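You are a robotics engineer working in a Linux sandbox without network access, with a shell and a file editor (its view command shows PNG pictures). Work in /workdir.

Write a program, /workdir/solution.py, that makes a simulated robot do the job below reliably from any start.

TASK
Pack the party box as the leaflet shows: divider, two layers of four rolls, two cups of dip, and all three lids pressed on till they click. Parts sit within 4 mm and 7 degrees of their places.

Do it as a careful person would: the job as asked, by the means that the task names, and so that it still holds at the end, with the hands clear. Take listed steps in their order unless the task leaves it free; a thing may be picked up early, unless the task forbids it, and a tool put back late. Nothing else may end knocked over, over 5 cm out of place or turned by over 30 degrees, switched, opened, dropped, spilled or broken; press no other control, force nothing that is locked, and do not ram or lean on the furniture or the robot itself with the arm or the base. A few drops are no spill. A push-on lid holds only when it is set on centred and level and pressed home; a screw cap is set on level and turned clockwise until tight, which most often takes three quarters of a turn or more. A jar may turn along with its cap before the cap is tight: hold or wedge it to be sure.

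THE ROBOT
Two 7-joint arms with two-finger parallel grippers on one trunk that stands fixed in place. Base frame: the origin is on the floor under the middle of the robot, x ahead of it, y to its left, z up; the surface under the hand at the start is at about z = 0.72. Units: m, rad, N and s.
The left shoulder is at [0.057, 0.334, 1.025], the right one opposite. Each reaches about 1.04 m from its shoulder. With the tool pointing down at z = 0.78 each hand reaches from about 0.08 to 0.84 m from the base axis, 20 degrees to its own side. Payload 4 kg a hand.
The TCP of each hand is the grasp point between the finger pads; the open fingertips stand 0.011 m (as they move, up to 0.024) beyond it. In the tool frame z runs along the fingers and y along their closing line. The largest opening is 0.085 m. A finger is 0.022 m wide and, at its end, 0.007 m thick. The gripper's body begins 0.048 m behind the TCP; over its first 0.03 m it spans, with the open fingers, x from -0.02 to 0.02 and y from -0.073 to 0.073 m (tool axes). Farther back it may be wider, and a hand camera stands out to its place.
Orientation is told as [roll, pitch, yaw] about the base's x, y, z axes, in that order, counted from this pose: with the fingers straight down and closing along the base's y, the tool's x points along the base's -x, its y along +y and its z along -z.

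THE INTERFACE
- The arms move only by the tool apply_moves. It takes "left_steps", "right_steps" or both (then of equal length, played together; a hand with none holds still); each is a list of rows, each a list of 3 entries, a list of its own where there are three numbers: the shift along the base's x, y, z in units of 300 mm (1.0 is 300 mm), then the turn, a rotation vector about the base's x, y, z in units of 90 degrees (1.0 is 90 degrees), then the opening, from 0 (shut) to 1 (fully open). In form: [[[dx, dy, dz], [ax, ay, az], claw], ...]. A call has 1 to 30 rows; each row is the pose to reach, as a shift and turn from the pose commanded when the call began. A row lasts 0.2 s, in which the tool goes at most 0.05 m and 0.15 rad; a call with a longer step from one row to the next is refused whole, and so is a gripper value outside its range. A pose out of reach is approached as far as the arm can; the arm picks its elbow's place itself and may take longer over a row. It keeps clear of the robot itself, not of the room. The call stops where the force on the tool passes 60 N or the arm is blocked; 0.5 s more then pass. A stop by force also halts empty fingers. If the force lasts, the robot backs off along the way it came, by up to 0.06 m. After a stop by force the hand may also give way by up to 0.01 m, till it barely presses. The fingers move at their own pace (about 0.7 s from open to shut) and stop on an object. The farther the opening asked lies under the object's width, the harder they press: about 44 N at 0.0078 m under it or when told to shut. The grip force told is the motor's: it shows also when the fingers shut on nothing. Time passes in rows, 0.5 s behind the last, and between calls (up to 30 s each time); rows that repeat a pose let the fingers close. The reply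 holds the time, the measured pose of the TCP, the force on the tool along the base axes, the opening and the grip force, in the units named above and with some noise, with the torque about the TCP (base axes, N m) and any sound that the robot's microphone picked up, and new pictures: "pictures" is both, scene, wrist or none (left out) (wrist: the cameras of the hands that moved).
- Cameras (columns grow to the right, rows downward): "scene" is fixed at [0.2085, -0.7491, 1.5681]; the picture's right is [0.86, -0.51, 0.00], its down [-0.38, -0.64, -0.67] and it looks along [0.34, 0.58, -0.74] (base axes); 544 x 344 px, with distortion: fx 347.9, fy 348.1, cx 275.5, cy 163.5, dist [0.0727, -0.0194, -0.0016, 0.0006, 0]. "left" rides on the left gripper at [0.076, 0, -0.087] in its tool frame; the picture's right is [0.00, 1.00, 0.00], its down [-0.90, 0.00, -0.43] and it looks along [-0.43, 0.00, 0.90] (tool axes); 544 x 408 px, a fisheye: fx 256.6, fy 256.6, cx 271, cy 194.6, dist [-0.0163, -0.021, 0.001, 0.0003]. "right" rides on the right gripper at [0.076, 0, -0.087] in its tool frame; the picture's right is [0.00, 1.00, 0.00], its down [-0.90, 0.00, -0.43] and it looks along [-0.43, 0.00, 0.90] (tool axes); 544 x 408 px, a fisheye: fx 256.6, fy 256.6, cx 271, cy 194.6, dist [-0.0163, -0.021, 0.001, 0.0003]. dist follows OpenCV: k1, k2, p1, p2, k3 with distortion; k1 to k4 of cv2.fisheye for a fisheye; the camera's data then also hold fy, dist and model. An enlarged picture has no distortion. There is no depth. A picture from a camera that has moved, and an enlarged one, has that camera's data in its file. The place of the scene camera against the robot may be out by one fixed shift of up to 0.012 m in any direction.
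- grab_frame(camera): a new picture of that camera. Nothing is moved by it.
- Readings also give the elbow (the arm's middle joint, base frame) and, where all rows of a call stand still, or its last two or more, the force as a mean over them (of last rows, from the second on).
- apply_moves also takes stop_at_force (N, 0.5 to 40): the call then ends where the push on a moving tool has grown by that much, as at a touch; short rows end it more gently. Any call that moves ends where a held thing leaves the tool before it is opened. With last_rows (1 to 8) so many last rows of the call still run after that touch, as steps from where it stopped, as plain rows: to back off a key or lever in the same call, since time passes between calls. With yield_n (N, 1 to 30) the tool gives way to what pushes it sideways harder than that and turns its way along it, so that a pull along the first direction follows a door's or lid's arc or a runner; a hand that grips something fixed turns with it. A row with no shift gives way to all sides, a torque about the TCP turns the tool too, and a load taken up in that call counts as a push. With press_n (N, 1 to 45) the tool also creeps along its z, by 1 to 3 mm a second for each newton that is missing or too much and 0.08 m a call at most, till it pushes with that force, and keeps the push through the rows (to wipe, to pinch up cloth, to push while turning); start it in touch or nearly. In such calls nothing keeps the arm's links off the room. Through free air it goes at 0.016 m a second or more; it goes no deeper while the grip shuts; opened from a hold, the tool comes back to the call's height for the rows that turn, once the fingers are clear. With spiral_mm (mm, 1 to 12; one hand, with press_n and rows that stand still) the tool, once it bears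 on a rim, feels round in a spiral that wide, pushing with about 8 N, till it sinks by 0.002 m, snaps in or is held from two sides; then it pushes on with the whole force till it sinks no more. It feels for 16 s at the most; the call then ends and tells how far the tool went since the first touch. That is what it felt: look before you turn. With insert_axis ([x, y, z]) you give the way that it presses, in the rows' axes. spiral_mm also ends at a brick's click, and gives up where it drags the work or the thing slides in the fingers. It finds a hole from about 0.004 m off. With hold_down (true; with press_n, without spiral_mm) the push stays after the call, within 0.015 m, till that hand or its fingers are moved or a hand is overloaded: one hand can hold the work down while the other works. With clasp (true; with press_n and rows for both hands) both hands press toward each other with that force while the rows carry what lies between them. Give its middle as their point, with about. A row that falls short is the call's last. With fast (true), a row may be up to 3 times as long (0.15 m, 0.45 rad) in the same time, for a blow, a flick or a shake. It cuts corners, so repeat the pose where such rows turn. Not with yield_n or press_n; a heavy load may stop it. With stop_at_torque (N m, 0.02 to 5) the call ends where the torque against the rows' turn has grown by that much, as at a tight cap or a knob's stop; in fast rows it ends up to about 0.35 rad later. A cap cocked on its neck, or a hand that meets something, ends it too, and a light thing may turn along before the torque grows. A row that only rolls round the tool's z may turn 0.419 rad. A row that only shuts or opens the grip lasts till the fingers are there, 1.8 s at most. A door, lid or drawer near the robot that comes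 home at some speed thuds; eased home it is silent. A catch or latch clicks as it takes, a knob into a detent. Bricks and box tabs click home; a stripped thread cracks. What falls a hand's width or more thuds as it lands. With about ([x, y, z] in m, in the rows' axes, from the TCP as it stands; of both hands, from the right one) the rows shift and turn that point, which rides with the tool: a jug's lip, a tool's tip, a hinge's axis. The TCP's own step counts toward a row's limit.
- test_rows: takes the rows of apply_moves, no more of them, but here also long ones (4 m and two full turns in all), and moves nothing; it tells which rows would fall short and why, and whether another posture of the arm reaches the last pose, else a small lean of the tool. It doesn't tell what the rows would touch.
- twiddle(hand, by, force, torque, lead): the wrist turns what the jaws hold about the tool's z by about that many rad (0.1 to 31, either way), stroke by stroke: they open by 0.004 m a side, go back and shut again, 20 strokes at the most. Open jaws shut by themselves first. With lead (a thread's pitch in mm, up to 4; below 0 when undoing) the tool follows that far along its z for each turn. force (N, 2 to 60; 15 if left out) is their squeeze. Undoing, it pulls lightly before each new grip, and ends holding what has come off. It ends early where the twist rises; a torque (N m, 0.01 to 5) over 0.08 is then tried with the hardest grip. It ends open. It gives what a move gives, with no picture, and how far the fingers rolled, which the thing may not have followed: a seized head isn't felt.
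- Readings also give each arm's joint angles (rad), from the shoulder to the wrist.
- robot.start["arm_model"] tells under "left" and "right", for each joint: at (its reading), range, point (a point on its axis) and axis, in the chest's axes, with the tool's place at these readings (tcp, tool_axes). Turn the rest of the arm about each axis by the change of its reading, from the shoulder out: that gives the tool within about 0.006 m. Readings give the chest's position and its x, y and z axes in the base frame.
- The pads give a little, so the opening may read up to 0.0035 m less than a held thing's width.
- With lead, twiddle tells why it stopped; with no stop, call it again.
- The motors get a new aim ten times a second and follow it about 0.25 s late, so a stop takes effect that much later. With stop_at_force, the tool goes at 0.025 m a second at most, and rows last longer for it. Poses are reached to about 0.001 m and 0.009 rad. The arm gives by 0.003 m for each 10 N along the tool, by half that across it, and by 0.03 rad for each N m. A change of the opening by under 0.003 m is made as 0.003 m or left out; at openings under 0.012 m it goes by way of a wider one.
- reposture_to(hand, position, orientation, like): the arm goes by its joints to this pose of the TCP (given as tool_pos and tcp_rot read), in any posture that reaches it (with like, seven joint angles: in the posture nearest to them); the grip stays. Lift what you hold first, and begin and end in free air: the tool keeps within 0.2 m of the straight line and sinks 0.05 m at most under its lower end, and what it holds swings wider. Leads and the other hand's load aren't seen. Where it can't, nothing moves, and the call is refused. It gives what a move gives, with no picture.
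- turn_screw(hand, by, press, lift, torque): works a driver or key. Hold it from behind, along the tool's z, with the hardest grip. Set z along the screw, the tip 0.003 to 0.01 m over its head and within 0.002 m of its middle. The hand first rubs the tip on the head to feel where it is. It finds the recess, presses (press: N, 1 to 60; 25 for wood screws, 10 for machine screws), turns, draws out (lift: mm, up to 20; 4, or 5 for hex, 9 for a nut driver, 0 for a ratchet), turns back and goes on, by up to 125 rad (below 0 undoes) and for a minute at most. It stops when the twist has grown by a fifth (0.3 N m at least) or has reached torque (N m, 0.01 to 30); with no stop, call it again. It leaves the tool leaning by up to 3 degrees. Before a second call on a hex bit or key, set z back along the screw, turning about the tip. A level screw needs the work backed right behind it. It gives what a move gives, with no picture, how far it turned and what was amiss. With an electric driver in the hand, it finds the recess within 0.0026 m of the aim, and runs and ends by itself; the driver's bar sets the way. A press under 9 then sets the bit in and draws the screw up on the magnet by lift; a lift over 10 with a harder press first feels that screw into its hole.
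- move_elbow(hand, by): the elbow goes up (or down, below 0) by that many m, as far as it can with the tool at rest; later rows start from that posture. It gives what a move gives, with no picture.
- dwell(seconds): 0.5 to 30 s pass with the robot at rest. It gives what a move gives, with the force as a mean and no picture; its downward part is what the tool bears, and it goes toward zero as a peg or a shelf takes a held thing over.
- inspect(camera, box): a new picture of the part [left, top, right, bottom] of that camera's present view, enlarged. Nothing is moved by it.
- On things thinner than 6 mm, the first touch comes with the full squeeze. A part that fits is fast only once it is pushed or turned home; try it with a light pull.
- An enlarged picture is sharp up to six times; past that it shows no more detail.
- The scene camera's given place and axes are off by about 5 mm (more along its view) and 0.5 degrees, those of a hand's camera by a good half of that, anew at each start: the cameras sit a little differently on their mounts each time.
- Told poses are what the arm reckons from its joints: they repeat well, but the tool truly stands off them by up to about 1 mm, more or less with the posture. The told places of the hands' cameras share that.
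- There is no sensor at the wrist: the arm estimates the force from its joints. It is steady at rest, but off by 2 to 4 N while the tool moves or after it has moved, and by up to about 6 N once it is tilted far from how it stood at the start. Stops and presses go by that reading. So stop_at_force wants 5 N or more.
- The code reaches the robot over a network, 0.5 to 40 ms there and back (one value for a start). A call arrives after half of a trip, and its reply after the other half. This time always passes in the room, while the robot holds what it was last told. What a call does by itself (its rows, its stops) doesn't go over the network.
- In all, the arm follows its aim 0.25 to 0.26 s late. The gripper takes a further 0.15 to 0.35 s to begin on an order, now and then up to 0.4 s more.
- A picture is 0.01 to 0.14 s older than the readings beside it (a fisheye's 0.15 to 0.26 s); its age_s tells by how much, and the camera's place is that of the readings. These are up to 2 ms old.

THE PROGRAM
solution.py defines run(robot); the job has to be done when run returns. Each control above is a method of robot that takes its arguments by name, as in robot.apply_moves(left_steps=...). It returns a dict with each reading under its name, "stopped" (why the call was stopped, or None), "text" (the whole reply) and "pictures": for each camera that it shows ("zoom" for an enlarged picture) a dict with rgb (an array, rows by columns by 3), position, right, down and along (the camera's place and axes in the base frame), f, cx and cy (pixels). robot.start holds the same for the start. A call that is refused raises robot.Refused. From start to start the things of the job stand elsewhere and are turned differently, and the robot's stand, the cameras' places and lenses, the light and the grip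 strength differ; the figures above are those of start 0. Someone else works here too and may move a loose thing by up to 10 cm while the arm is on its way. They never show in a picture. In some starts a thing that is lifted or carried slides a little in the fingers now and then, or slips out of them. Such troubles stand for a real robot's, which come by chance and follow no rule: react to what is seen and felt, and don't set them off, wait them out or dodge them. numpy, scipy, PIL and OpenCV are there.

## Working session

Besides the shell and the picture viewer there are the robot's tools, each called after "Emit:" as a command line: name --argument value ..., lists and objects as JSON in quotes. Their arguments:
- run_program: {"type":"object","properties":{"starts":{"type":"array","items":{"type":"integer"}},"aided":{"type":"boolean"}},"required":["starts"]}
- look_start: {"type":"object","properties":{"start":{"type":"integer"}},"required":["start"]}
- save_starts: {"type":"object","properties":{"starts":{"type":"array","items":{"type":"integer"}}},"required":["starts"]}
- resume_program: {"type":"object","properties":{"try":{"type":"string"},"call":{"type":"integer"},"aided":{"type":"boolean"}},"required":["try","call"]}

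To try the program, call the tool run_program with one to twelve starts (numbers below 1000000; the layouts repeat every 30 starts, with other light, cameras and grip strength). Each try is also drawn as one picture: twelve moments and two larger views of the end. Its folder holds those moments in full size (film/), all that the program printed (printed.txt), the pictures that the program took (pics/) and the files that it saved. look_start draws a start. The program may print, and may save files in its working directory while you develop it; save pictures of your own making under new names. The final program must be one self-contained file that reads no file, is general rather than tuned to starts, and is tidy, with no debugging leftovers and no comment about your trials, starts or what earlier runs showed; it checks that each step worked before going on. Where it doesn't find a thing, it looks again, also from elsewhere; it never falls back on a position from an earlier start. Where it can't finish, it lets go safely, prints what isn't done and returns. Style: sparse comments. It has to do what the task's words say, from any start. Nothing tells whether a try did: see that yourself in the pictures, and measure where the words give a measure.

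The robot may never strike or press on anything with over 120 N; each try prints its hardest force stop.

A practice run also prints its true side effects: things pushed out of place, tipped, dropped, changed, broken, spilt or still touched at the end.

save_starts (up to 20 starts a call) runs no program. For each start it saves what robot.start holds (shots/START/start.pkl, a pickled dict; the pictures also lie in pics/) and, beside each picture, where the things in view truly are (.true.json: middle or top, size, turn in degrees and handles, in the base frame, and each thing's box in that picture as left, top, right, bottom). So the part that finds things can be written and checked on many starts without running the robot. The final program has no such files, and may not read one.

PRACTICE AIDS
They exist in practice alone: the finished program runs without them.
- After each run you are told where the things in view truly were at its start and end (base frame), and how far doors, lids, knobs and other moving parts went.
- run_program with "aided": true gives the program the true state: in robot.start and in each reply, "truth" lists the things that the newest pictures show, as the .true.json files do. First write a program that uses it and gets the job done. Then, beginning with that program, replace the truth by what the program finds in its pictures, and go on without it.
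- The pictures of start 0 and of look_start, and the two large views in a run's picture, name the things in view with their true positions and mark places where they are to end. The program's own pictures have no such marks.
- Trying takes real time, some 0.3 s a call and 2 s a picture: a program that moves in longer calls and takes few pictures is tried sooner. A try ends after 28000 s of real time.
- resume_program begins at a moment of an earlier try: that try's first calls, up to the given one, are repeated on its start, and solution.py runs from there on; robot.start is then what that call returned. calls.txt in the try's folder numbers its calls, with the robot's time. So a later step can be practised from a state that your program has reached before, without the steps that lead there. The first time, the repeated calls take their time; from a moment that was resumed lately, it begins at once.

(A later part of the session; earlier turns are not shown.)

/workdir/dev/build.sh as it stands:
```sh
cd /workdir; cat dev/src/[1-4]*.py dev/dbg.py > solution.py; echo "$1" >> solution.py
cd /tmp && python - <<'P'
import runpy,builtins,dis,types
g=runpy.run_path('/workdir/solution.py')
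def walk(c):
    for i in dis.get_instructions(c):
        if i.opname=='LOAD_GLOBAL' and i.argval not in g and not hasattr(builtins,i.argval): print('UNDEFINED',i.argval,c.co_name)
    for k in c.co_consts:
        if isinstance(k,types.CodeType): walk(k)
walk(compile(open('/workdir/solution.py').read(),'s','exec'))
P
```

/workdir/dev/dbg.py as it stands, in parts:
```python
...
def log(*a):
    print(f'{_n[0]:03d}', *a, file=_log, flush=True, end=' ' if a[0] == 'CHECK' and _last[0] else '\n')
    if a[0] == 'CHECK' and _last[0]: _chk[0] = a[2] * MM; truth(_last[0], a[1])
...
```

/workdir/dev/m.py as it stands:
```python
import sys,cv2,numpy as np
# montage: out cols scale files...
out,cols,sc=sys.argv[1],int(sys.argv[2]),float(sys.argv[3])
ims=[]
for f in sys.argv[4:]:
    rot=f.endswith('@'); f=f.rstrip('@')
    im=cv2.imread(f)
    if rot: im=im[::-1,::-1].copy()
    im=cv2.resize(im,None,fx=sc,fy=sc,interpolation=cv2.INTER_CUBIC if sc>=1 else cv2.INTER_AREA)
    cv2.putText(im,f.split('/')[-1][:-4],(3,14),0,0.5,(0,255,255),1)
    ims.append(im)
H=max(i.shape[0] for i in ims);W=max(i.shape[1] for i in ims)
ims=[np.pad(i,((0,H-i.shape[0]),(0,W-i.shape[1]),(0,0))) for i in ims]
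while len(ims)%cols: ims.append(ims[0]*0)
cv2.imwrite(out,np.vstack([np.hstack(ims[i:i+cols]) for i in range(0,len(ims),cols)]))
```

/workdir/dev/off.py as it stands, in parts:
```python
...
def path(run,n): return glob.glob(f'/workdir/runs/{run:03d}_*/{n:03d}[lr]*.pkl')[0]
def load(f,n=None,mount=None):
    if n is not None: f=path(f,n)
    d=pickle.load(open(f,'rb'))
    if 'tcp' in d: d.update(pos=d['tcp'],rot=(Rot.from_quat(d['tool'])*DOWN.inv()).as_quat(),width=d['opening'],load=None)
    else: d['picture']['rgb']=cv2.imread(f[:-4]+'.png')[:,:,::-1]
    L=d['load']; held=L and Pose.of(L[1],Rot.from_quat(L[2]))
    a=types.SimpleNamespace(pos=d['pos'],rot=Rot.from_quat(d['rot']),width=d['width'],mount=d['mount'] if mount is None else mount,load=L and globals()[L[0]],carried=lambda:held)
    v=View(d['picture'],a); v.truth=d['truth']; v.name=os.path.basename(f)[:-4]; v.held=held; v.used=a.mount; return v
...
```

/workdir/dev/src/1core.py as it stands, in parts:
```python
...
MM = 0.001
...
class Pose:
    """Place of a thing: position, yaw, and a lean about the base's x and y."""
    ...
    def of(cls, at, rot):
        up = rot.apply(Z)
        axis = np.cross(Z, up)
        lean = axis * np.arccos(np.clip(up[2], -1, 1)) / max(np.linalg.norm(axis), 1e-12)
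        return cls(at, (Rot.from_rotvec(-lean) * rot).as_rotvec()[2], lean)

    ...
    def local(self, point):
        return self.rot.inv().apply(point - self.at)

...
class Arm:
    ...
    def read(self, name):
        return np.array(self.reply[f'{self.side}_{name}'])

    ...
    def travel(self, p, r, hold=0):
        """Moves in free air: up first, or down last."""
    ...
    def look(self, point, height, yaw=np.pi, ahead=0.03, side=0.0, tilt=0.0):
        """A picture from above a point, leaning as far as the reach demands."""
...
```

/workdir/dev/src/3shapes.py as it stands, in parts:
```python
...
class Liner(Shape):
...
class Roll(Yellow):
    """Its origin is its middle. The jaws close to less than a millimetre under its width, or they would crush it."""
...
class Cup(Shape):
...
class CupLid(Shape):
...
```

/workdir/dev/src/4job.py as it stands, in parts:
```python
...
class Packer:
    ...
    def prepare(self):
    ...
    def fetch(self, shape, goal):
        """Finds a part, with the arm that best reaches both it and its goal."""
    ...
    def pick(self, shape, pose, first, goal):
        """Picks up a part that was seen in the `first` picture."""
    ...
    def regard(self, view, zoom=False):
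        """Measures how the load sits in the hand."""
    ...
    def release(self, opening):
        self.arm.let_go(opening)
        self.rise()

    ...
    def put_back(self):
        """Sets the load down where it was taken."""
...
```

```bash
cd /workdir; for s in 3 5 7; do echo "## $s"; cut -c1-170 runs/039_start$s/log.txt | tail -14; done; grep -c elbow runs/039*/log.txt; grep -h "SLIP\|not in hand" runs/039*/log.txt; grep -h elbow runs/039*/log.txt | head
```

```text
## 3
066 == roll 3 of layer 2 361.6
068   top 0.9
068 near roll [350.4 272.7 734.0 a180.7 s1.00] [0.  0.2 0. ] pitch 0
068 grip 0.0204 0.3
071 CHECK roll [ 51.8   1.7 -20. ] [ 0.   0.  -0.3] 1.0 true (52 2 -20 a0 t36) (51 0 -46 a0 t0)
071 == roll 4 of layer 2 386.5
073   top 1.2
073 near roll [456.4 273.6 734.0 a180.9 s1.00] [-0.3 -0.2  0. ] pitch 0
073 grip 0.0204 0.5
073 HEARD thud
074 not in hand [338.1 -130.6 865.3 a179.9 l0.4,0.5 s0.00]
074 SLIP roll [ 0.3387 -0.131   0.8856] True
074   elbow left 11 [23. 16.  7.]
075 CHECK roll [ 81.5  -0.  -20. ] [0. 0. 0.] 0.0 true (83 0 -46 a0 t72)
## 5
076   nudge [-2.5 -1.7] touch -1.6 False [1.  0.3 2.4]
077 CHECK roll [ 51.6   0.4 -20. ] [0.  0.  0.1] 1.0 true (51 1 -20 a1 t0) (50 1 -46 a-0 t0)
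077 == roll 4 of layer 2 425.7
079   top 0.9
079 near roll [519.4 179.6 734.0 a182.1 s1.00] [-0.3 -0.1  0. ] pitch 0
079 grip 0.0198 0.3
082 CHECK roll [ 81.3   1.3 -20. ] [0.  0.  0.2] 1.0 true (80 2 -20 a1 t0) (79 2 -46 a-0 t0)
082 == cup 1 451.3
082 sighted cup 2 [[324.8 92.0 760.0 a0.0 s0.93], [322.2 165.2 760.0 a0.0 s0.88]]
084   top 1.0
084 near cup [323.6 94.0 760.0 a150.0 s0.97] [-0.5  0.6  0. ] pitch 0
084 grip 0.0486 12.8
085 STOP stopped in row 4 (right hand): the held thing left the tool; the commanded pose is now the measured one
085 SLIP cup [ 0.4615 -0.3001  0.8491] True
## 7
051 near liner [617.3 -294.7 750.0 a179.9 s0.70] [ 0.2  0.2 -0.8] pitch 0
051 grip 0.0027 20.1
052 search box 0.19 [516.6 -81.2 782.0 a94.6 s0.82] [[516.5 -81.5 782.8 a94.6 s1.00]]
053 lowered 1.0 [-0.9 -1.   3.6] False
054 CHECK liner [34.7 -0.  -5.3] [-0.1 -0.1  0.2] 0.92 true (34 -1 -19 a0 t0) (35 -1 -45 a-1 t0)
054 == roll 1 of layer 2 335.8
054 sighted roll 4 [[513.6 274.7 734.0 a1.0 s1.00], [619.6 332.1 734.0 a1.7 s1.00], [620.8 277.1 734.0 a1.7 s1.00], [512.3 329.9 734.0 a1.0 s1.00]]
055   elbow left 18 [ 3. 50. 14.]
056   top 1.1
056 near roll [514.2 273.5 734.0 a181.2 s1.00] [-0.2 -0.1  0. ] pitch 0
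056 grip 0.0203 0.6
057 not in hand [470.6 -84.6 864.2 a-175.9 l-0.2,-0.0 s0.00]
057 SLIP roll [ 0.4708 -0.0851  0.8843] True
058 CHECK roll [-11.5  -0.  -20. ] [0. 0. 0.] 0.0 true (-14 -1 -46 a-1 t0)
runs/039_start1/log.txt:4
runs/039_start2/log.txt:5
runs/039_start3/log.txt:4
runs/039_start4/log.txt:3
runs/039_start5/log.txt:3
runs/039_start6/log.txt:3
runs/039_start7/log.txt:4
runs/039_start8/log.txt:3
049 SLIP liner [ 0.5179 -0.344   0.8006] False
074 not in hand [338.1 -130.6 865.3 a179.9 l0.4,0.5 s0.00]
074 SLIP roll [ 0.3387 -0.131   0.8856] True
023 SLIP divider [ 0.5278 -0.2163  0.8279] False
055 SLIP liner [ 0.5175 -0.4456  0.8004] False
085 SLIP cup [ 0.4615 -0.3001  0.8491] True
057 not in hand [470.6 -84.6 864.2 a-175.9 l-0.2,-0.0 s0.00]
057 SLIP roll [ 0.4708 -0.0851  0.8843] True
008   elbow left 18 [-27.  -9.  12.]
009   elbow left 12 [-13.  -6.   6.]
109   elbow right 12 [-35.  14.   8.]
111   elbow right 18 [-36.  32.  13.]
008   elbow left 17 [-37. -18.  13.]
009   elbow left 16 [-30. -20.  11.]
015   elbow right 11 [-21.   5.   6.]
078   elbow left 11 [20. 16.  6.]
110   elbow right 17 [-39.  21.  12.]
008   elbow left 19 [-38. -15.  14.]
```

```bash
cd /workdir; for s in 1 2 4 5 6 8; do echo "## $s"; cut -c1-150 runs/039_start$s/log.txt | grep -B3 -A6 "SLIP"; done; grep "held" runs/039*/log.txt | cut -c10-120
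```

```text
## 1
## 2
048 search liner 0.19 [518.2 -344.7 747.8 a-0.0 s0.41] [[518.1 -344.8 751.1 a0.0 s0.95]]
049   top 1.1
049 near liner [520.2 -340.9 750.0 a179.0 s0.47] [ 2.1  4.  -1.1] pitch 0
049 SLIP liner [ 0.5179 -0.344   0.8006] False
050 search liner 0.19 [516.3 -342.0 750.0 a178.5 s0.42] [[497.7 -403.5 751.0 a178.7 s0.91]]
052   top 0.9
052 near liner [497.5 -403.7 750.0 a178.8 s0.77] [ 0.1 -0.2 -1. ] pitch 0
052 grip 0.0028 39.2
054   box [-1.04  0.03] -0.0 1.0
054 lowered 1.1 [0.  1.5 4.9] False
## 4
022 CHECK divider [-34.9  -8.4  -4. ] [ 0.   0.  -0.4] 0.79 true (-35 -0 -31 a0 t0)
023   top 3.6
023 near divider [524.2 -216.4 781.6 a176.0 s0.65] [-4.8  0.4  3.6] pitch 0
023 SLIP divider [ 0.5278 -0.2163  0.8279] False
024 CHECK divider [-35.    0.3  -4. ] [0.  0.  0.2] 0.68 true (-35 -0 -31 a0 t0)
024 == liner 1 129.6
024 sighted liner 2 [[619.1 -393.7 749.3 a-0.1 s0.76], [617.6 -543.7 751.9 a0.1 s0.73]]
025 search liner 0.19 [617.6 -394.8 749.3 a-0.0 s0.73] [[617.5 -394.8 751.1 a-0.1 s0.89], [617.7 -545.0 750.5 a0.0 s0.87]]
026   top 1.0
026 near liner [618.0 -395.0 750.0 a180.0 s0.73] [ 0.5 -0.2 -1.1] pitch 0
## 5
054 search liner 0.19 [517.5 -444.7 749.4 a-0.1 s0.80] [[517.8 -444.7 750.9 a-0.1 s0.93]]
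055   top 1.0
055 near liner [517.5 -444.4 750.0 a180.0 s0.60] [-0.3  0.3 -0.9] pitch 0
055 SLIP liner [ 0.5175 -0.4456  0.8004] False
057   top 1.0
057 near liner [517.7 -444.8 750.0 a180.0 s0.72] [ 0.  -0.2  0. ] pitch 0
057 grip 0.0029 38.8
059 lowered 0.7 [-0.5  0.9  6.9] False
060 CHECK liner [34.6  0.6 -5.7] [-0.3  0.3 -0.1] 0.93 true (34 1 -19 a0 t0) (33 1 -45 a0 t0)
060 == roll 1 of layer 2 339.9
--
084 near cup [323.6 94.0 760.0 a150.0 s0.97] [-0.5  0.6  0. ] pitch 0
084 grip 0.0486 12.8
085 STOP stopped in row 4 (right hand): the held thing left the tool; the commanded pose is now the measured one
085 SLIP cup [ 0.4615 -0.3001  0.8491] True
## 6
## 8
start1/log.txt:068 held roll [-1.7 -0.   0. ] [ 0.  -0.   0.3] 0.94
start2/log.txt:035 held roll [-1.6  0.5 -0. ] [ 0.  -0.   0.1] 1.0
start2/log.txt:078 held cup [ 1.3  0.4 -0.7] [0. 0. 0.] 0.87
start4/log.txt:027 held liner [-0.5  0.5  1. ] [-0.1 -0.3  0.1] 0.72
start4/log.txt:052 held liner [-0.7  0.5  1.4] [-0.1 -0.2  0.1] 0.76
start5/log.txt:085 STOP stopped in row 4 (right hand): the held thing left the tool; the commanded pose is now 
start6/log.txt:068 held roll [-8.4  1.4 -4. ] [0.  8.  0.3] 0.52
start6/log.txt:072 held roll [-1.  -1.2  0. ] [0.  0.  0.1] 0.94
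start7/log.txt:045 held roll [-1.5  0.7  0. ] [-0. -0.  0.] 1.0
```

```bash
cd /workdir; python dev/m.py pics/m.png 3 1.0 runs/039_start5/08[4-9]*.png runs/039_start3/07[45]*.png  runs/039_start7/05[7]*.png
```

```text
(no output)
```

View /workdir/pics/m.png

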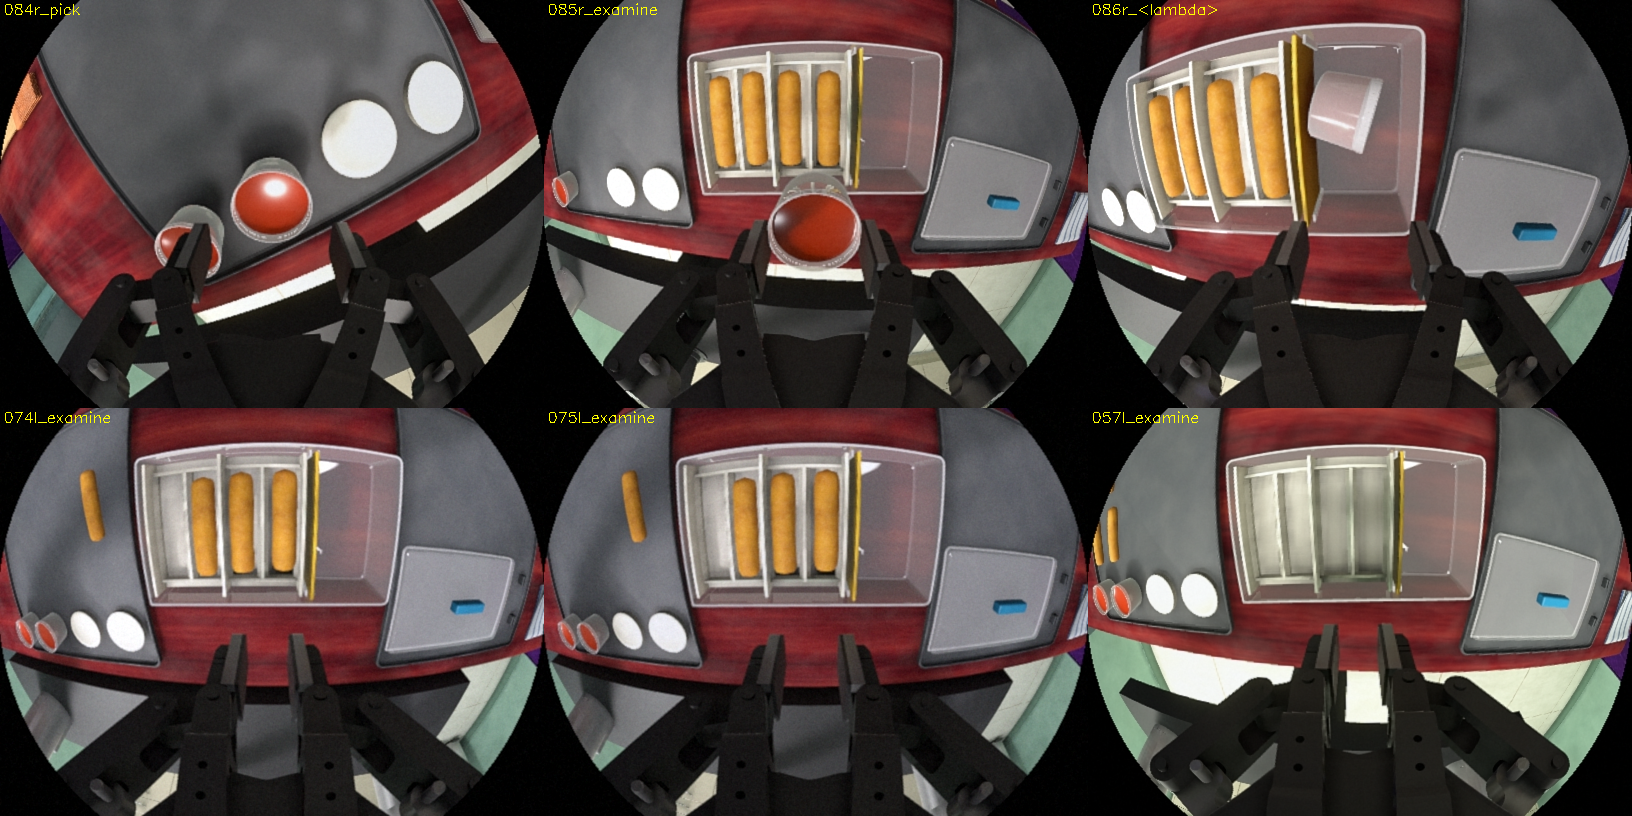

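```bash
cd /workdir; grep "held \|SLIP\|left the tool\|thud" runs/0[12]*/log.txt runs/03[0-7]*/log.txt | grep -v "held roll" | grep -v "SLIP roll\|SLIP cup \[0.26" | awk '{s=$0; gsub(/[\[\]]/," ",s); n=split(s,a," "); big=0; for(i=3;i<=n;i++) if (a[i]+0>2.9||a[i]+0<-2.9) big=1; if (big || /SLIP|left the|thud/) print}' | cut -c6-140 | head -50; sed -n '/^06[5-9]/p' runs/039_start6/log.txt | cut -c1-150; python dev/m.py pics/m.png 3 1.0 runs/039_start6/06[789]*.png
```

```text
023_start0/log.txt:034 held cup [ 2.3  0.1 -9.2] [-0.3 -4.2  0. ] 0.87
026_start0/log.txt:020   spiral -0.2 [-33.45, -33.5] 106.3 stopped in row 3 (right hand): it sank and bears again, or is held from two 
026_start0/log.txt:034 held divider [-4.2  0.2  0. ] [ 0.   0.  -0.3] 0.77
029_start0/log.txt:059 SLIP liner [ 0.6675 -0.4962  0.8358] stopped in row 4 (right hand): the held thing left the tool; the commanded 
029_start14/log.txt:061 held liner [-0.4  1.  -5.8] [-0.1 -0.5  0.2] 0.8
036_start3/log.txt:024 STOP stopped in row 4 (right hand): the held thing left the tool; the commanded pose is now the measured one
036_start3/log.txt:024 SLIP liner [ 0.4624 -0.3329  0.8365] True
037_start22/log.txt:024 SLIP liner [ 0.6671 -0.4453  0.7992] False
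037_start22/log.txt:133 held box lid [ 0.3  0.6 -8. ] [0. 0. 0.] 1.0
037_start22/log.txt:139 held box lid [-0.8 -1.3 -3.9] [0.  0.  0.4] 0.91
037_start22/log.txt:144 held box lid [ 0.2 -1.2 -3.7] [-0.   0.   0.5] 0.79
066   top 0.9
066 near roll [452.4 174.4 734.0 a181.5 s1.00] [ 0.1 -0.1  0. ] pitch 0
066 grip 0.0204 0.5
068 held roll [-8.4  1.4 -4. ] [0.  8.  0.3] 0.52
069 CHECK roll [ 52.2   0.3 -20. ] [ 0.   0.  -0.2] 1.0 true (52 -0 -20 a0 t0) (51 1 -46 a0 t0)
069 == roll 4 of layer 2 370.8
```

View /workdir/pics/m.png

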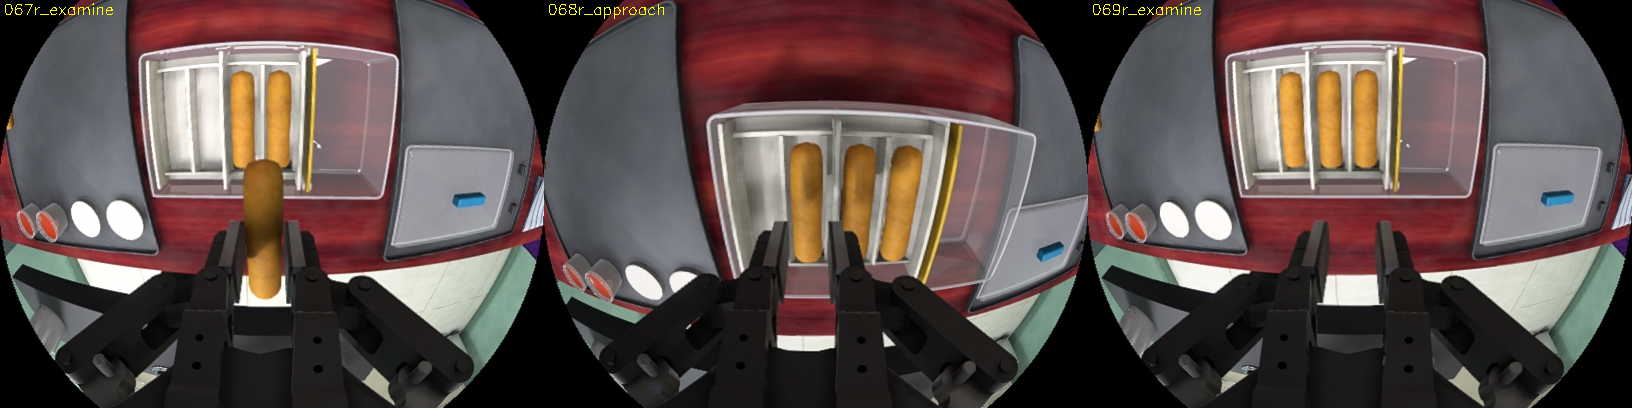

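```bash
cd /workdir; cat > /tmp/exp.py <<'E'
Liner.depth, Roll.depth, Cup.depth, CupLid.depth = 19*MM, 8.8*MM, 16*MM, 7.8*MM
def run(robot):
    P = Packer(robot); P.prepare()
    for cycle in range(9):
        for shape in (Liner, Roll, Cup, CupLid):
            try:
                pose, view = P.fetch(shape, Pose(P.box.at, np.pi))
            except Trouble as t:
                log('LOST', shape.name); continue
            arm = P.arm
            log('==', shape.name, cycle, arm.reply['clock'])
            try:
                P.pick(shape, pose, view, Pose(pose.at, np.pi))
                p0, r0 = arm.pos, arm.rot
                for k, d in enumerate(((0,0,0), (-0.03,0.1,0.04), (0,-0.1,0), (0,0,0))):
                    arm.travel(p0 + d, r0, hold=3); P.regard(arm.view())
                P.put_back()
                P.sightings[shape].append(arm.source)
            except Slip:
                log('SLIP', shape.name, arm.pos, bool(arm.load), arm.reply['clock'])
                P.release(shape.openings[0]*MM); arm.look(arm.source.at, 0.25)
                P.sightings[shape].insert(0, arm.source)
E
bash dev/build.sh "$(cat /tmp/exp.py)"
```

```text
(no output)
```

Emit:
run_program --starts '[5,6,3,2]' --aided true

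```text
start 5: the program ran to its end; ended at 1115 s after 955 calls; force stops 0; side effects: none; picture: runs/040_start5/film.png
truly, at the start (base frame, m): party box middle [0.425, -0.233, 0.751], turned -85.0 degrees; divider middle [0.355, -0.637, 0.751], turned -90.0 degrees; fluted liner middle [0.518, -0.445, 0.737], turned -90.0 degrees; fried party roll middle [0.52, 0.179, 0.734], turned 2.0 degrees; fried party roll middle [0.522, 0.124, 0.734], turned 2.0 degrees; fried party roll middle [0.524, 0.069, 0.734], turned 2.0 degrees; fried party roll middle [0.526, 0.014, 0.734], turned 2.0 degrees; fluted liner middle [0.518, -0.595, 0.737], turned -90.0 degrees; fried party roll middle [0.413, 0.175, 0.734], turned 2.0 degrees; fried party roll middle [0.415, 0.12, 0.734], turned 2.0 degrees; fried party roll middle [0.417, 0.065, 0.734], turned 2.0 degrees; fried party roll middle [0.419, 0.01, 0.734], turned 2.0 degrees; dip cup middle [0.321, 0.166, 0.742], turned -88.0 degrees; dip cup middle [0.324, 0.093, 0.742], turned -88.0 degrees; cup lid middle [0.327, 0.02, 0.728], turned -88.0 degrees; cup lid middle [0.329, -0.053, 0.728], turned -88.0 degrees
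truly, at the end (base frame, m): party box middle [0.425, -0.233, 0.751], turned -85.0 degrees; divider middle [0.355, -0.637, 0.751], turned -90.0 degrees; fluted liner middle [0.517, -0.445, 0.737], turned -90.0 degrees; fried party roll middle [0.52, 0.18, 0.734], turned 1.0 degrees; fried party roll middle [0.522, 0.122, 0.734], turned 6.0 degrees; fried party roll middle [0.492, 0.158, 0.734], turned 2.0 degrees; fried party roll middle [0.546, -0.25, 0.73], turned 12.0 degrees; fluted liner middle [0.517, -0.595, 0.737], turned -90.0 degrees; fried party roll middle [0.413, 0.177, 0.734], turned 1.0 degrees; fried party roll middle [0.415, 0.12, 0.734], turned 2.0 degrees; fried party roll middle [0.377, 0.133, 0.749], turned 15.0 degrees; fried party roll middle [0.372, 0.146, 0.734], turned -164.0 degrees; dip cup middle [0.321, 0.166, 0.742], turned -88.0 degrees; dip cup middle [0.324, 0.096, 0.742], turned -91.0 degrees; cup lid middle [0.331, 0.018, 0.728], turned -87.0 degrees; cup lid middle [0.329, -0.053, 0.728], turned -88.0 degrees

start 6: the program ran to its end; ended at 1056 s after 916 calls; force stops 0; side effects: none; picture: runs/040_start6/film.png
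truly, at the start (base frame, m): party box middle [0.483, -0.234, 0.751], turned -91.0 degrees; divider middle [0.41, -0.644, 0.751], turned -86.0 degrees; fluted liner middle [0.56, -0.441, 0.737], turned -86.0 degrees; fried party roll middle [0.559, 0.177, 0.734], turned 1.0 degrees; fried party roll middle [0.561, 0.122, 0.734], turned 1.0 degrees; fried party roll middle [0.562, 0.067, 0.734], turned 1.0 degrees; fried party roll middle [0.564, 0.012, 0.734], turned 1.0 degrees; fluted liner middle [0.57, -0.591, 0.737], turned -86.0 degrees; fried party roll middle [0.452, 0.174, 0.734], turned 1.0 degrees; fried party roll middle [0.454, 0.119, 0.734], turned 1.0 degrees; fried party roll middle [0.455, 0.064, 0.734], turned 1.0 degrees; fried party roll middle [0.457, 0.009, 0.734], turned 1.0 degrees; dip cup middle [0.361, 0.166, 0.742], turned -89.0 degrees; dip cup middle [0.363, 0.093, 0.742], turned -89.0 degrees; cup lid middle [0.364, 0.02, 0.728], turned -89.0 degrees; cup lid middle [0.366, -0.053, 0.728], turned -89.0 degrees
truly, at the end (base frame, m): party box middle [0.483, -0.234, 0.751], turned -91.0 degrees; divider middle [0.411, -0.644, 0.751], turned -86.0 degrees; fluted liner middle [0.558, -0.44, 0.737], turned -86.0 degrees; fried party roll middle [0.559, 0.177, 0.734], turned 1.0 degrees; fried party roll middle [0.562, 0.122, 0.734], turned 2.0 degrees; fried party roll middle [0.562, 0.067, 0.734], turned 1.0 degrees; fried party roll middle [0.558, 0.011, 0.734], turned 1.0 degrees; fluted liner middle [0.539, -0.598, 0.737], turned -85.0 degrees; fried party roll middle [0.452, 0.174, 0.734], turned 1.0 degrees; fried party roll middle [0.453, 0.119, 0.734], turned 2.0 degrees; fried party roll middle [0.443, 0.036, 0.734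], turned 4.0 degrees; fried party roll middle [0.509, 0.1, 0.734], turned -91.0 degrees; dip cup middle [0.361, 0.167, 0.742], turned -89.0 degrees; dip cup middle [0.362, 0.093, 0.742], turned -89.0 degrees; cup lid middle [0.367, 0.02, 0.728], turned -87.0 degrees; cup lid middle [0.366, -0.053, 0.728], turned -89.0 degrees

start 3: the program ran to its end; ended at 1071 s after 934 calls; force stops 0; side effects: none; picture: runs/040_start3/film.png
truly, at the start (base frame, m): party box middle [0.385, -0.13, 0.751], turned -90.0 degrees; divider middle [0.307, -0.529, 0.751], turned -88.0 degrees; fluted liner middle [0.464, -0.332, 0.737], turned -88.0 degrees; fried party roll middle [0.458, 0.274, 0.734], turned 1.0 degrees; fried party roll middle [0.459, 0.219, 0.734], turned 1.0 degrees; fried party roll middle [0.46, 0.164, 0.734], turned 1.0 degrees; fried party roll middle [0.461, 0.109, 0.734], turned 1.0 degrees; fluted liner middle [0.469, -0.482, 0.737], turned -88.0 degrees; fried party roll middle [0.351, 0.273, 0.734], turned 1.0 degrees; fried party roll middle [0.352, 0.218, 0.734], turned 1.0 degrees; fried party roll middle [0.353, 0.163, 0.734], turned 1.0 degrees; fried party roll middle [0.354, 0.108, 0.734], turned 1.0 degrees; dip cup middle [0.259, 0.266, 0.742], turned -89.0 degrees; dip cup middle [0.26, 0.193, 0.742], turned -89.0 degrees; cup lid middle [0.261, 0.12, 0.728], turned -89.0 degrees; cup lid middle [0.262, 0.047, 0.728], turned -89.0 degrees
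truly, at the end (base frame, m): party box middle [0.385, -0.13, 0.751], turned -90.0 degrees; divider middle [0.307, -0.529, 0.751], turned -88.0 degrees; fluted liner middle [0.464, -0.332, 0.737], turned -88.0 degrees; fried party roll middle [0.458, 0.274, 0.734], turned 1.0 degrees; fried party roll middle [0.459, 0.219, 0.734], turned 1.0 degrees; fried party roll middle [0.46, 0.164, 0.734], turned 1.0 degrees; fried party roll middle [0.461, 0.109, 0.734], turned 1.0 degrees; fluted liner middle [0.468, -0.482, 0.737], turned -88.0 degrees; fried party roll middle [0.351, 0.273, 0.734], turned 1.0 degrees; fried party roll middle [0.352, 0.218, 0.734], turned 1.0 degrees; fried party roll middle [0.353, 0.163, 0.734], turned 1.0 degrees; fried party roll middle [0.331, 0.11, 0.734], turned -1.0 degrees; dip cup middle [0.259, 0.266, 0.742], turned -89.0 degrees; dip cup middle [0.259, 0.194, 0.742], turned -92.0 degrees; cup lid middle [0.261, 0.119, 0.728], turned -82.0 degrees; cup lid middle [0.262, 0.047, 0.728], turned -89.0 degrees

start 2: the program ran to its end; ended at 1105 s after 954 calls; force stops 0; side effects: none; picture: runs/040_start2/film.png
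truly, at the start (base frame, m): party box middle [0.435, -0.13, 0.751], turned -90.0 degrees; divider middle [0.355, -0.537, 0.751], turned -90.0 degrees; fluted liner middle [0.518, -0.345, 0.737], turned -90.0 degrees; fried party roll middle [0.519, 0.276, 0.734], turned -1.0 degrees; fried party roll middle [0.518, 0.221, 0.734], turned -1.0 degrees; fried party roll middle [0.517, 0.166, 0.734], turned -1.0 degrees; fried party roll middle [0.515, 0.111, 0.734], turned -1.0 degrees; fluted liner middle [0.518, -0.495, 0.737], turned -90.0 degrees; fried party roll middle [0.412, 0.279, 0.734], turned -1.0 degrees; fried party roll middle [0.411, 0.224, 0.734], turned -1.0 degrees; fried party roll middle [0.41, 0.169, 0.734], turned -1.0 degrees; fried party roll middle [0.408, 0.114, 0.734], turned -1.0 degrees; dip cup middle [0.32, 0.275, 0.742], turned -91.0 degrees; dip cup middle [0.318, 0.202, 0.742], turned -91.0 degrees; cup lid middle [0.317, 0.129, 0.728], turned -91.0 degrees; cup lid middle [0.315, 0.056, 0.728], turned -91.0 degrees
truly, at the end (base frame, m): party box middle [0.435, -0.13, 0.751], turned -90.0 degrees; divider middle [0.355, -0.537, 0.751], turned -90.0 degrees; fluted liner middle [0.513, -0.342, 0.737], turned -89.0 degrees; fried party roll middle [0.519, 0.276, 0.734], turned -1.0 degrees; fried party roll middle [0.518, 0.222, 0.734], turned -2.0 degrees; fried party roll middle [0.519, 0.035, 0.734], turned 9.0 degrees; fried party roll middle [0.489, 0.18, 0.734], turned 23.0 degrees; fluted liner middle [0.518, -0.495, 0.737], turned -90.0 degrees; fried party roll middle [0.412, 0.279, 0.734], turned -1.0 degrees; fried party roll middle [0.411, 0.257, 0.734], turned -1.0 degrees; fried party roll middle [0.401,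 0.17, 0.734], turned -2.0 degrees; fried party roll middle [0.406, -0.016, 0.73], turned 2.0 degrees; dip cup middle [0.322, 0.278, 0.742], turned -91.0 degrees; dip cup middle [0.318, 0.202, 0.742], turned -91.0 degrees; cup lid middle [0.32, 0.133, 0.728], turned -79.0 degrees; cup lid middle [0.315, 0.056, 0.728], turned -91.0 degrees
```

```bash
cd /workdir; for f in runs/040*/log.txt; do echo "## $f $(grep -c == $f)"; grep "held \|SLIP\|LOST\|left the tool\|thud\|not in" $f | cut -c1-120; done
```

```text
## runs/040_start2/log.txt 36
024 held roll [-2.   0.2  0. ] [0.  0.  0.2] 1.0
025 held roll [-2.2 -0.1 -0. ] [-0.  0.  0.] 0.91
048 held roll [-1.7  0.3  0. ] [0.  0.  0.6] 1.0
049 held roll [-1.8  0.1  0. ] [0.  0.  0.1] 0.91
051 not in hand [412.4 116.2 812.9 a178.4 l-0.0,-8.0 s0.31]
051 SLIP roll [0.4043 0.115  0.8323] True 267.1
074 held roll [-1.9  0.1  0. ] [0.  0.  0.5] 1.0
075 held roll [-3.1  0.1  0. ] [0.  0.  0.3] 0.87
076 held roll [ 2.2 -0.1  0. ] [ 0.   0.  -0.1] 1.0
079 SLIP cup [0.3205 0.2758 0.7659] False 404.8
089 held liner [-0.5  0.7  1.3] [-0.1 -0.4  0.1] 0.87
092 held liner [ 0.1 -0.3 -4.7] [ 0.   0.2 -0. ] 0.84
095 held roll [-1.6  0.5  0. ] [0.  0.  0.2] 1.0
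096 held roll [-3.   0.2  0. ] [0.  0.  0.1] 0.85
096 HEARD thud
097 not in hand [518.4 10.8 818.0 a179.0 s0.00]
097 SLIP roll [0.5143 0.0112 0.8331] True 494.6
119 held roll [-1.8  0.7  0. ] [0.  0.  0.2] 1.0
120 held roll [-3.3 -0.4 -0. ] [0. 0. 0.] 0.87
121 held roll [2.9 0.4 0. ] [0. 0. 1.] 0.9
124 SLIP cup [0.3204 0.2762 0.7654] False 622.6
134 held liner [-0.9  0.6  1.2] [-0.1  0.1  0. ] 0.86
140 held roll [-1.6 -0.4  0. ] [0.  0.  0.1] 1.0
141 held roll [-2.  0.  0.] [0. 0. 0.] 0.93
141 HEARD thud
143 not in hand [523.0 130.5 816.7 a-166.8 s0.00]
143 SLIP roll [0.5202 0.1302 0.8323] True 713.4
146 SLIP cup [0.3205 0.2762 0.7661] False 728.6
156 held liner [-0.5  1.1  1.1] [-0.3 -0.1  0. ] 0.86
163 held roll [-1.9 -0.8  0. ] [ 0.   0.  -0.2] 1.0
168 SLIP cup [0.3207 0.2771 0.7655] False 830.2
185 held roll [-2.7  0.  -0. ] [ 0.   0.  -0.2] 0.83
186 held roll [ 1.9 -0.3  0. ] [0. 0. 0.] 1.0
208 held roll [-2.  -0.4  0. ] [0. 0. 0.] 1.0
## runs/040_start3/log.txt 36
030 held cup [-0.2  1.4  0.4] [0. 0. 0.] 0.94
042 held liner [-0.6  1.   1.4] [-0.5  0.4 -0. ] 0.88
049 held roll [-2.4  0.2  0. ] [ 0.  -0.   0.1] 0.91
072 held roll [-1.5 -0.2  0. ] [0.  0.  0.1] 1.0
073 held roll [-1.6  0.1  0. ] [0.  0.  0.2] 0.91
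097 held roll [-1.9 -0.  -0. ] [-0.  -0.   0.2] 0.91
120 held roll [-1.5 -0.4  0. ] [0.  0.  0.2] 1.0
121 held roll [-2.7  0.   0. ] [0. 0. 0.] 0.87
122 held roll [2.1 0.1 0. ] [ 0.   0.  -0.2] 1.0
144 held roll [-1.6  0.4  0. ] [ 0.   0.  -0.1] 1.0
145 held roll [-2.3 -0.2  0. ] [0.  0.  0.1] 0.91
168 held roll [-1.7 -0.2  0. ] [0.  0.  0.2] 1.0
204 held cup lid [ 0.5  1.7 -0.6] [ 0.2 -0.6  0. ] 0.96
225 held cup [ 0.2 -0.3 -3.8] [0. 0. 0.] 0.9
## runs/040_start5/log.txt 36
024 held roll [-2.1  0.2  0. ] [0.  0.  0.5] 1.0
025 held roll [-2.4 -0.   0. ] [0.  0.  0.1] 0.89
026 held roll [1.9 0.5 0. ] [ 0.   0.  -0.2] 1.0
048 held roll [-1.5 -0.5 -0. ] [-0.   0.   0.2] 1.0
049 not in hand [386.4 111.5 856.0 a-177.9 l-0.1,-0.0 s0.00]
049 SLIP roll [0.3848 0.1113 0.8716] True 257.8
096 held roll [-2.  -0.2  0. ] [ 0.   0.  -0.9] 0.92
114 held liner [-1.   0.3  1.2] [ 0.1  0.1 -0.1] 0.94
120 held roll [-1.8 -0.1  0. ] [ 0.   0.  -0.5] 0.96
121 held roll [-3.5  0.5  0. ] [0.  0.  0.7] 0.83
122 not in hand [528.8 -86.7 816.2 a-176.7 l-0.1,0.1 s0.00]
122 SLIP roll [ 0.5234 -0.0869  0.8323] True 612.3
138 held liner [-0.8  0.5  1.4] [ 0.2 -0.3 -0.1] 0.93
145 held roll [-2.3  0.5  0. ] [0.  0.  0.2] 1.0
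146 held roll [-2.7  0.   0. ] [0.  0.  0.4] 0.89
146 HEARD thud
147 not in hand [528.3 -30.3 816.2 a-177.2 s0.00]
147 SLIP roll [ 0.5236 -0.0302  0.832 ] True 726.7
162 SLIP liner [ 0.5174 -0.4453  0.7994] False 794.5
185 held liner [-1.7  0.2  0.7] [ 0.  -0.4 -0.1] 0.94
191 held roll [-1.6  0.3  0. ] [ 0.   0.  -0.1] 1.0
192 held roll [-3.4 -0.3 -0. ] [0.  0.  0.2] 0.83
193 held roll [2.8 0.2 0. ] [-0.  -0.  -0.4] 1.0
215 held roll [-1.8  0.4  0. ] [ 0.   0.  -0.1] 1.0
216 held roll [-3.1 -0.1 -0. ] [ 0.  -0.   0.2] 0.85
216 HEARD thud
217 not in hand [412.4 -76.2 816.6 a178.0 l0.3,-0.0 s0.00]
217 SLIP roll [ 0.408  -0.0761  0.8323] True 1056.4
## runs/040_start6/log.txt 36
024 held roll [-2.2  0.3  0. ] [ 0.  0. -0.] 1.0
025 held roll [-3.2  0.   0. ] [0.  0.  0.2] 0.89
026 held roll [2.7 0.2 0. ] [ 0.   0.  -0.4] 1.0
042 held liner [-1.3  0.5  0.8] [ 0.  -0.1  0. ] 0.8
048 held roll [-2.2 -0.4  0. ] [0.  0.  0.2] 1.0
049 held roll [-2.9 -0.2  0. ] [0.  0.  0.4] 0.93
050 not in hand [458.1 -90.1 816.4 a-178.2 s0.00]
050 SLIP roll [ 0.4529 -0.0903  0.8318] True 255.7
065 SLIP liner [ 0.5692 -0.5895  0.7996] False 322.7
070 held roll [-2.   0.1  0. ] [ 0.  0. -0.] 0.93
093 held roll [-2.4  0.5  0. ] [ 0.  0. -0.] 1.0
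094 held roll [-3.1 -0.   0. ] [0.  0.  0.2] 0.91
095 held roll [2.6 0.  0. ] [ 0.   0.  -0.2] 1.0
110 SLIP liner [ 0.5597 -0.4402  0.7993] False 522.5
115 held roll [-2.2  0.1  0. ] [0.  0.  0.3] 0.94
138 held roll [-1.7 -0.3  0. ] [ 0.   0.  -0.2] 1.0
139 not in hand [419.1 112.4 856.4 a-178.8 s0.00]
139 SLIP roll [0.4171 0.1124 0.8726] True 651.6
161 held roll [-2.   0.4  0. ] [ 0.   0.  -0.1] 1.0
185 held roll [-2.1 -0.1  0. ] [0. 0. 0.] 0.91
186 held roll [-1.6  0.2 -0. ] [0.  0.  0.7] 0.91
197 held cup lid [ 0.3  1.1 -1.2] [ 0.1 -1.  -0. ] 0.9
209 held roll [-2.3  0.5  0. ] [0.  0.  0.1] 0.96
210 held roll [-3.6 -0.1  0. ] [0.  0.  0.7] 0.85
211 held roll [3.2 0.1 0. ] [-0.  -0.  -0.5] 1.0
```

```bash
cd /workdir; cat > /tmp/a.py <<'E'
exec(open('/workdir/dev/off.py').read())
for s in (2,5,6,3):
    L=open(f'runs/040_start{s}/log.txt').read().split('\n')
    grips={int(l[:3]):l[9:] for l in L if l[4:8]=='grip'}
    line_=''
    for f in sorted(glob.glob(f'runs/040_start{s}/*.pkl')):
        d=pickle.load(open(f,'rb')); n=int(os.path.basename(f)[:3])
        if d['load'] and d['load'][0]=='Roll':
            h=Pose.of(d['pos'],Rot.from_quat(d['rot']))
            t=min([t for t in d['truth'] if 'roll' in t['name']],key=lambda t:np.linalg.norm(np.array(t['centre'])-h.at))
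            c=h.local(np.array(t['centre']))/MM
            if not line_: line_=f'{s} {n} grip {grips.get(n-1)}: '
            line_+=f"| w{d['width']*1e3:.1f} ({c[0]:.0f},{c[2]:.1f}) t{t['tilt']} " if abs(c[2])<40 else '| gone'
        elif line_: print(line_); line_=''
E
python /tmp/a.py; grep -B4 "SLIP cup" runs/040_start2/log.txt | head -12 | cut -c1-150; ls runs | tail -22 | tr '\n' ' '
```

```text
2 24 grip 0.02 0.0: | w20.4 (-1,-18.8) t0 | w20.4 (-1,-20.1) t1 | w20.0 (-1,-21.7) t0 | w20.0 (-0,-22.0) t0 
2 48 grip 0.02 0.4: | w20.4 (-0,-18.4) t1 | w20.4 (-0,-20.1) t4 | gone| gone
2 74 grip 0.02 0.4: | w20.4 (-1,-18.1) t0 | w20.4 (-1,-20.2) t0 | w20.0 (-0,-21.6) t0 | w20.0 (-0,-21.6) t0 
2 95 grip 0.02 0.5: | w20.4 (-1,-18.4) t3 | w20.0 (0,-20.3) t9 | gone
2 119 grip 0.0204 1.0: | w20.4 (-1,-18.9) t144 | w20.4 (-0,-20.4) t144 | w20.0 (-1,-21.8) t144 | w20.0 (-0,-21.3) t145 
2 140 grip 0.02 0.9: | w20.4 (-1,-18.3) t142 | w20.4 (-1,-19.9) t138 | gone| gone
2 163 grip 0.02 0.8: | w20.4 (-1,-18.3) t108 | w20.4 (-0,-19.7) t106 | w20.0 (-0,-20.7) t107 | w20.0 (-1,-21.1) t107 
2 184 grip 0.02 0.4: | w20.4 (-0,-19.1) t1 | w20.4 (0,-20.4) t2 | w20.0 (-1,-21.3) t1 | w20.0 (0,-21.7) t0 
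2 208 grip 0.02 0.1: | w20.4 (-0,-19.3) t1 | w20.0 (-1,-21.0) t3 | w20.0 (-1,-20.9) t2 | w20.0 (-0,-21.8) t2 
5 24 grip 0.0198 0.6: | w20.5 (-0,-19.0) t1 | w20.5 (-1,-21.3) t1 | w19.8 (-0,-21.4) t0 | w19.8 (-1,-21.4) t1 
5 48 grip 0.0198 0.9: | w20.5 (-0,-18.5) t5 | gone
5 72 grip 0.0198 0.1: | w19.8 (-0,-18.9) t5 | w19.8 (-0,-20.1) t10 | w19.8 (-0,-19.9) t10 | w19.8 (-0,-19.8) t9 
5 96 grip 0.0205 1.1: | w20.5 (-1,-18.2) t0 | w20.5 (-0,-21.4) t0 | w19.8 (-0,-21.5) t1 | w19.8 (-0,-21.7) t0 
5 120 grip 0.0198 0.4: | w20.5 (-1,-19.8) t1 | w19.8 (-1,-20.8) t2 | gone
5 145 grip 0.0198 0.0: | w20.5 (-0,-19.5) t3 | w19.8 (-0,-20.1) t6 | gone
5 167 grip 0.0198 0.2: | w19.8 (-1,-17.9) t178 | w19.8 (-0,-18.6) t176 | w19.8 (-1,-20.1) t173 | w19.8 (-1,-20.2) t173 
5 191 grip 0.0198 0.5: | w20.5 (-0,-19.8) t179 | w20.5 (-1,-20.9) t179 | w19.8 (0,-21.4) t179 | w19.8 (-0,-21.2) t179 
5 215 grip 0.0198 0.4: | w20.5 (0,-19.1) t177 | w19.8 (-0,-20.4) t174 | gone
6 24 grip 0.0201 0.4: | w20.4 (-0,-19.7) t1 | w20.4 (-0,-21.1) t1 | w20.1 (-1,-21.3) t1 | w20.1 (-1,-21.7) t0 
6 48 grip 0.0204 0.7: | w20.4 (-0,-19.5) t3 | gone| gone
6 69 grip 0.0201 1.1: | w20.1 (-1,-18.0) t72 | w20.1 (-1,-19.2) t72 | w20.1 (-0,-20.0) t72 | w20.1 (-1,-21.0) t72 
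6 93 grip 0.0201 0.7: | w20.4 (-1,-19.0) t72 | w20.4 (-2,-20.5) t72 | w20.4 (-1,-21.2) t72 | w20.4 (-1,-21.6) t71 
6 114 grip 0.0201 0.8: | w20.1 (-1,-18.0) t74 | w20.1 (-1,-19.4) t76 | w20.1 (-1,-20.2) t78 | w20.1 (-0,-20.2) t77 
6 138 grip 0.0204 0.6: | w20.1 (-1,-19.3) t79 | gone
6 161 grip 0.0201 0.7: | w20.4 (-1,-19.7) t177 | w20.4 (-0,-20.4) t179 | w20.1 (-0,-21.4) t180 | w20.1 (-1,-21.6) t180 
6 185 grip 0.0201 0.1: | w20.4 (-0,-20.2) t4 | w20.1 (-1,-20.4) t4 | w20.1 (-1,-20.9) t3 | w20.1 (-0,-20.3) t3 
6 209 grip 0.0201 0.5: | w20.4 (-1,-18.8) t2 | w20.4 (-1,-20.7) t4 | w20.1 (-0,-20.7) t3 | w20.1 (-0,-20.1) t3 
3 24 grip 0.0204 0.0: | w20.4 (-2,-17.4) t0 | w20.4 (-2,-18.3) t1 | w20.4 (-2,-19.6) t3 | w20.4 (-1,-20.3) t3 
3 48 grip 0.0204 0.2: | w20.4 (-1,-18.0) t0 | w20.4 (-1,-20.0) t1 | w20.4 (-1,-21.0) t1 | w20.4 (-1,-20.7) t1 
3 72 grip 0.0204 0.3: | w20.4 (-1,-18.0) t1 | w20.4 (-1,-19.8) t2 | w20.4 (-1,-20.0) t3 | w20.4 (-1,-20.2) t3 
3 96 grip 0.0204 0.5: | w20.4 (-1,-17.7) t1 | w20.4 (-1,-19.6) t2 | w20.4 (-2,-20.4) t3 | w20.4 (-1,-19.9) t2 
3 120 grip 0.0204 0.4: | w20.4 (-1,-18.4) t0 | w20.4 (0,-19.9) t1 | w20.4 (-0,-20.7) t0 | w20.4 (-1,-20.6) t0 
3 144 grip 0.0204 0.8: | w20.4 (-1,-17.5) t1 | w20.4 (-1,-19.7) t2 | w20.4 (-1,-20.2) t4 | w20.1 (-1,-20.3) t4 
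3 168 grip 0.0204 0.3: | w20.4 (-1,-17.4) t2 | w20.4 (-0,-18.5) t5 | w20.4 (-1,-19.7) t6 | w20.4 (-1,-19.7) t6 
3 192 grip 0.0204 0.5: | w20.4 (-0,-17.8) t1 | w20.4 (-0,-20.0) t4 | w20.4 (-0,-20.0) t3 | w20.4 (-1,-20.3) t3 
3 216 grip 0.0204 0.2: | w20.4 (-0,-18.6) t2 | w20.4 (-0,-19.4) t5 | w20.4 (-1,-20.6) t3 | w20.4 (-0,-20.8) t3 
078 == cup 2 396.9
079   top 1.0
079 near cup [320.3 275.9 760.0 a210.0 s0.91] [-1.  -0.5  0. ] pitch 0
079 grip 0.048 11.5
079 SLIP cup [0.3205 0.2758 0.7659] False 404.8
--
123 == cup 4 615.2
124   top 0.8
124 near cup [320.5 276.3 760.0 a210.0 s0.90] [-0.6 -0.5  0. ] pitch 0
124 grip 0.0476 16.8
124 SLIP cup [0.3204 0.2762 0.7654] False 622.6
--
034_start0 035_start0 036_start0 036_start22 036_start3 036_start7 037_start0 037_start22 037_start3 038_start3 039_start1 039_start2 039_start3 039_start4 039_start5 039_start6 039_start7 039_start8 040_start2 040_start3 040_start5 040_start6 
```

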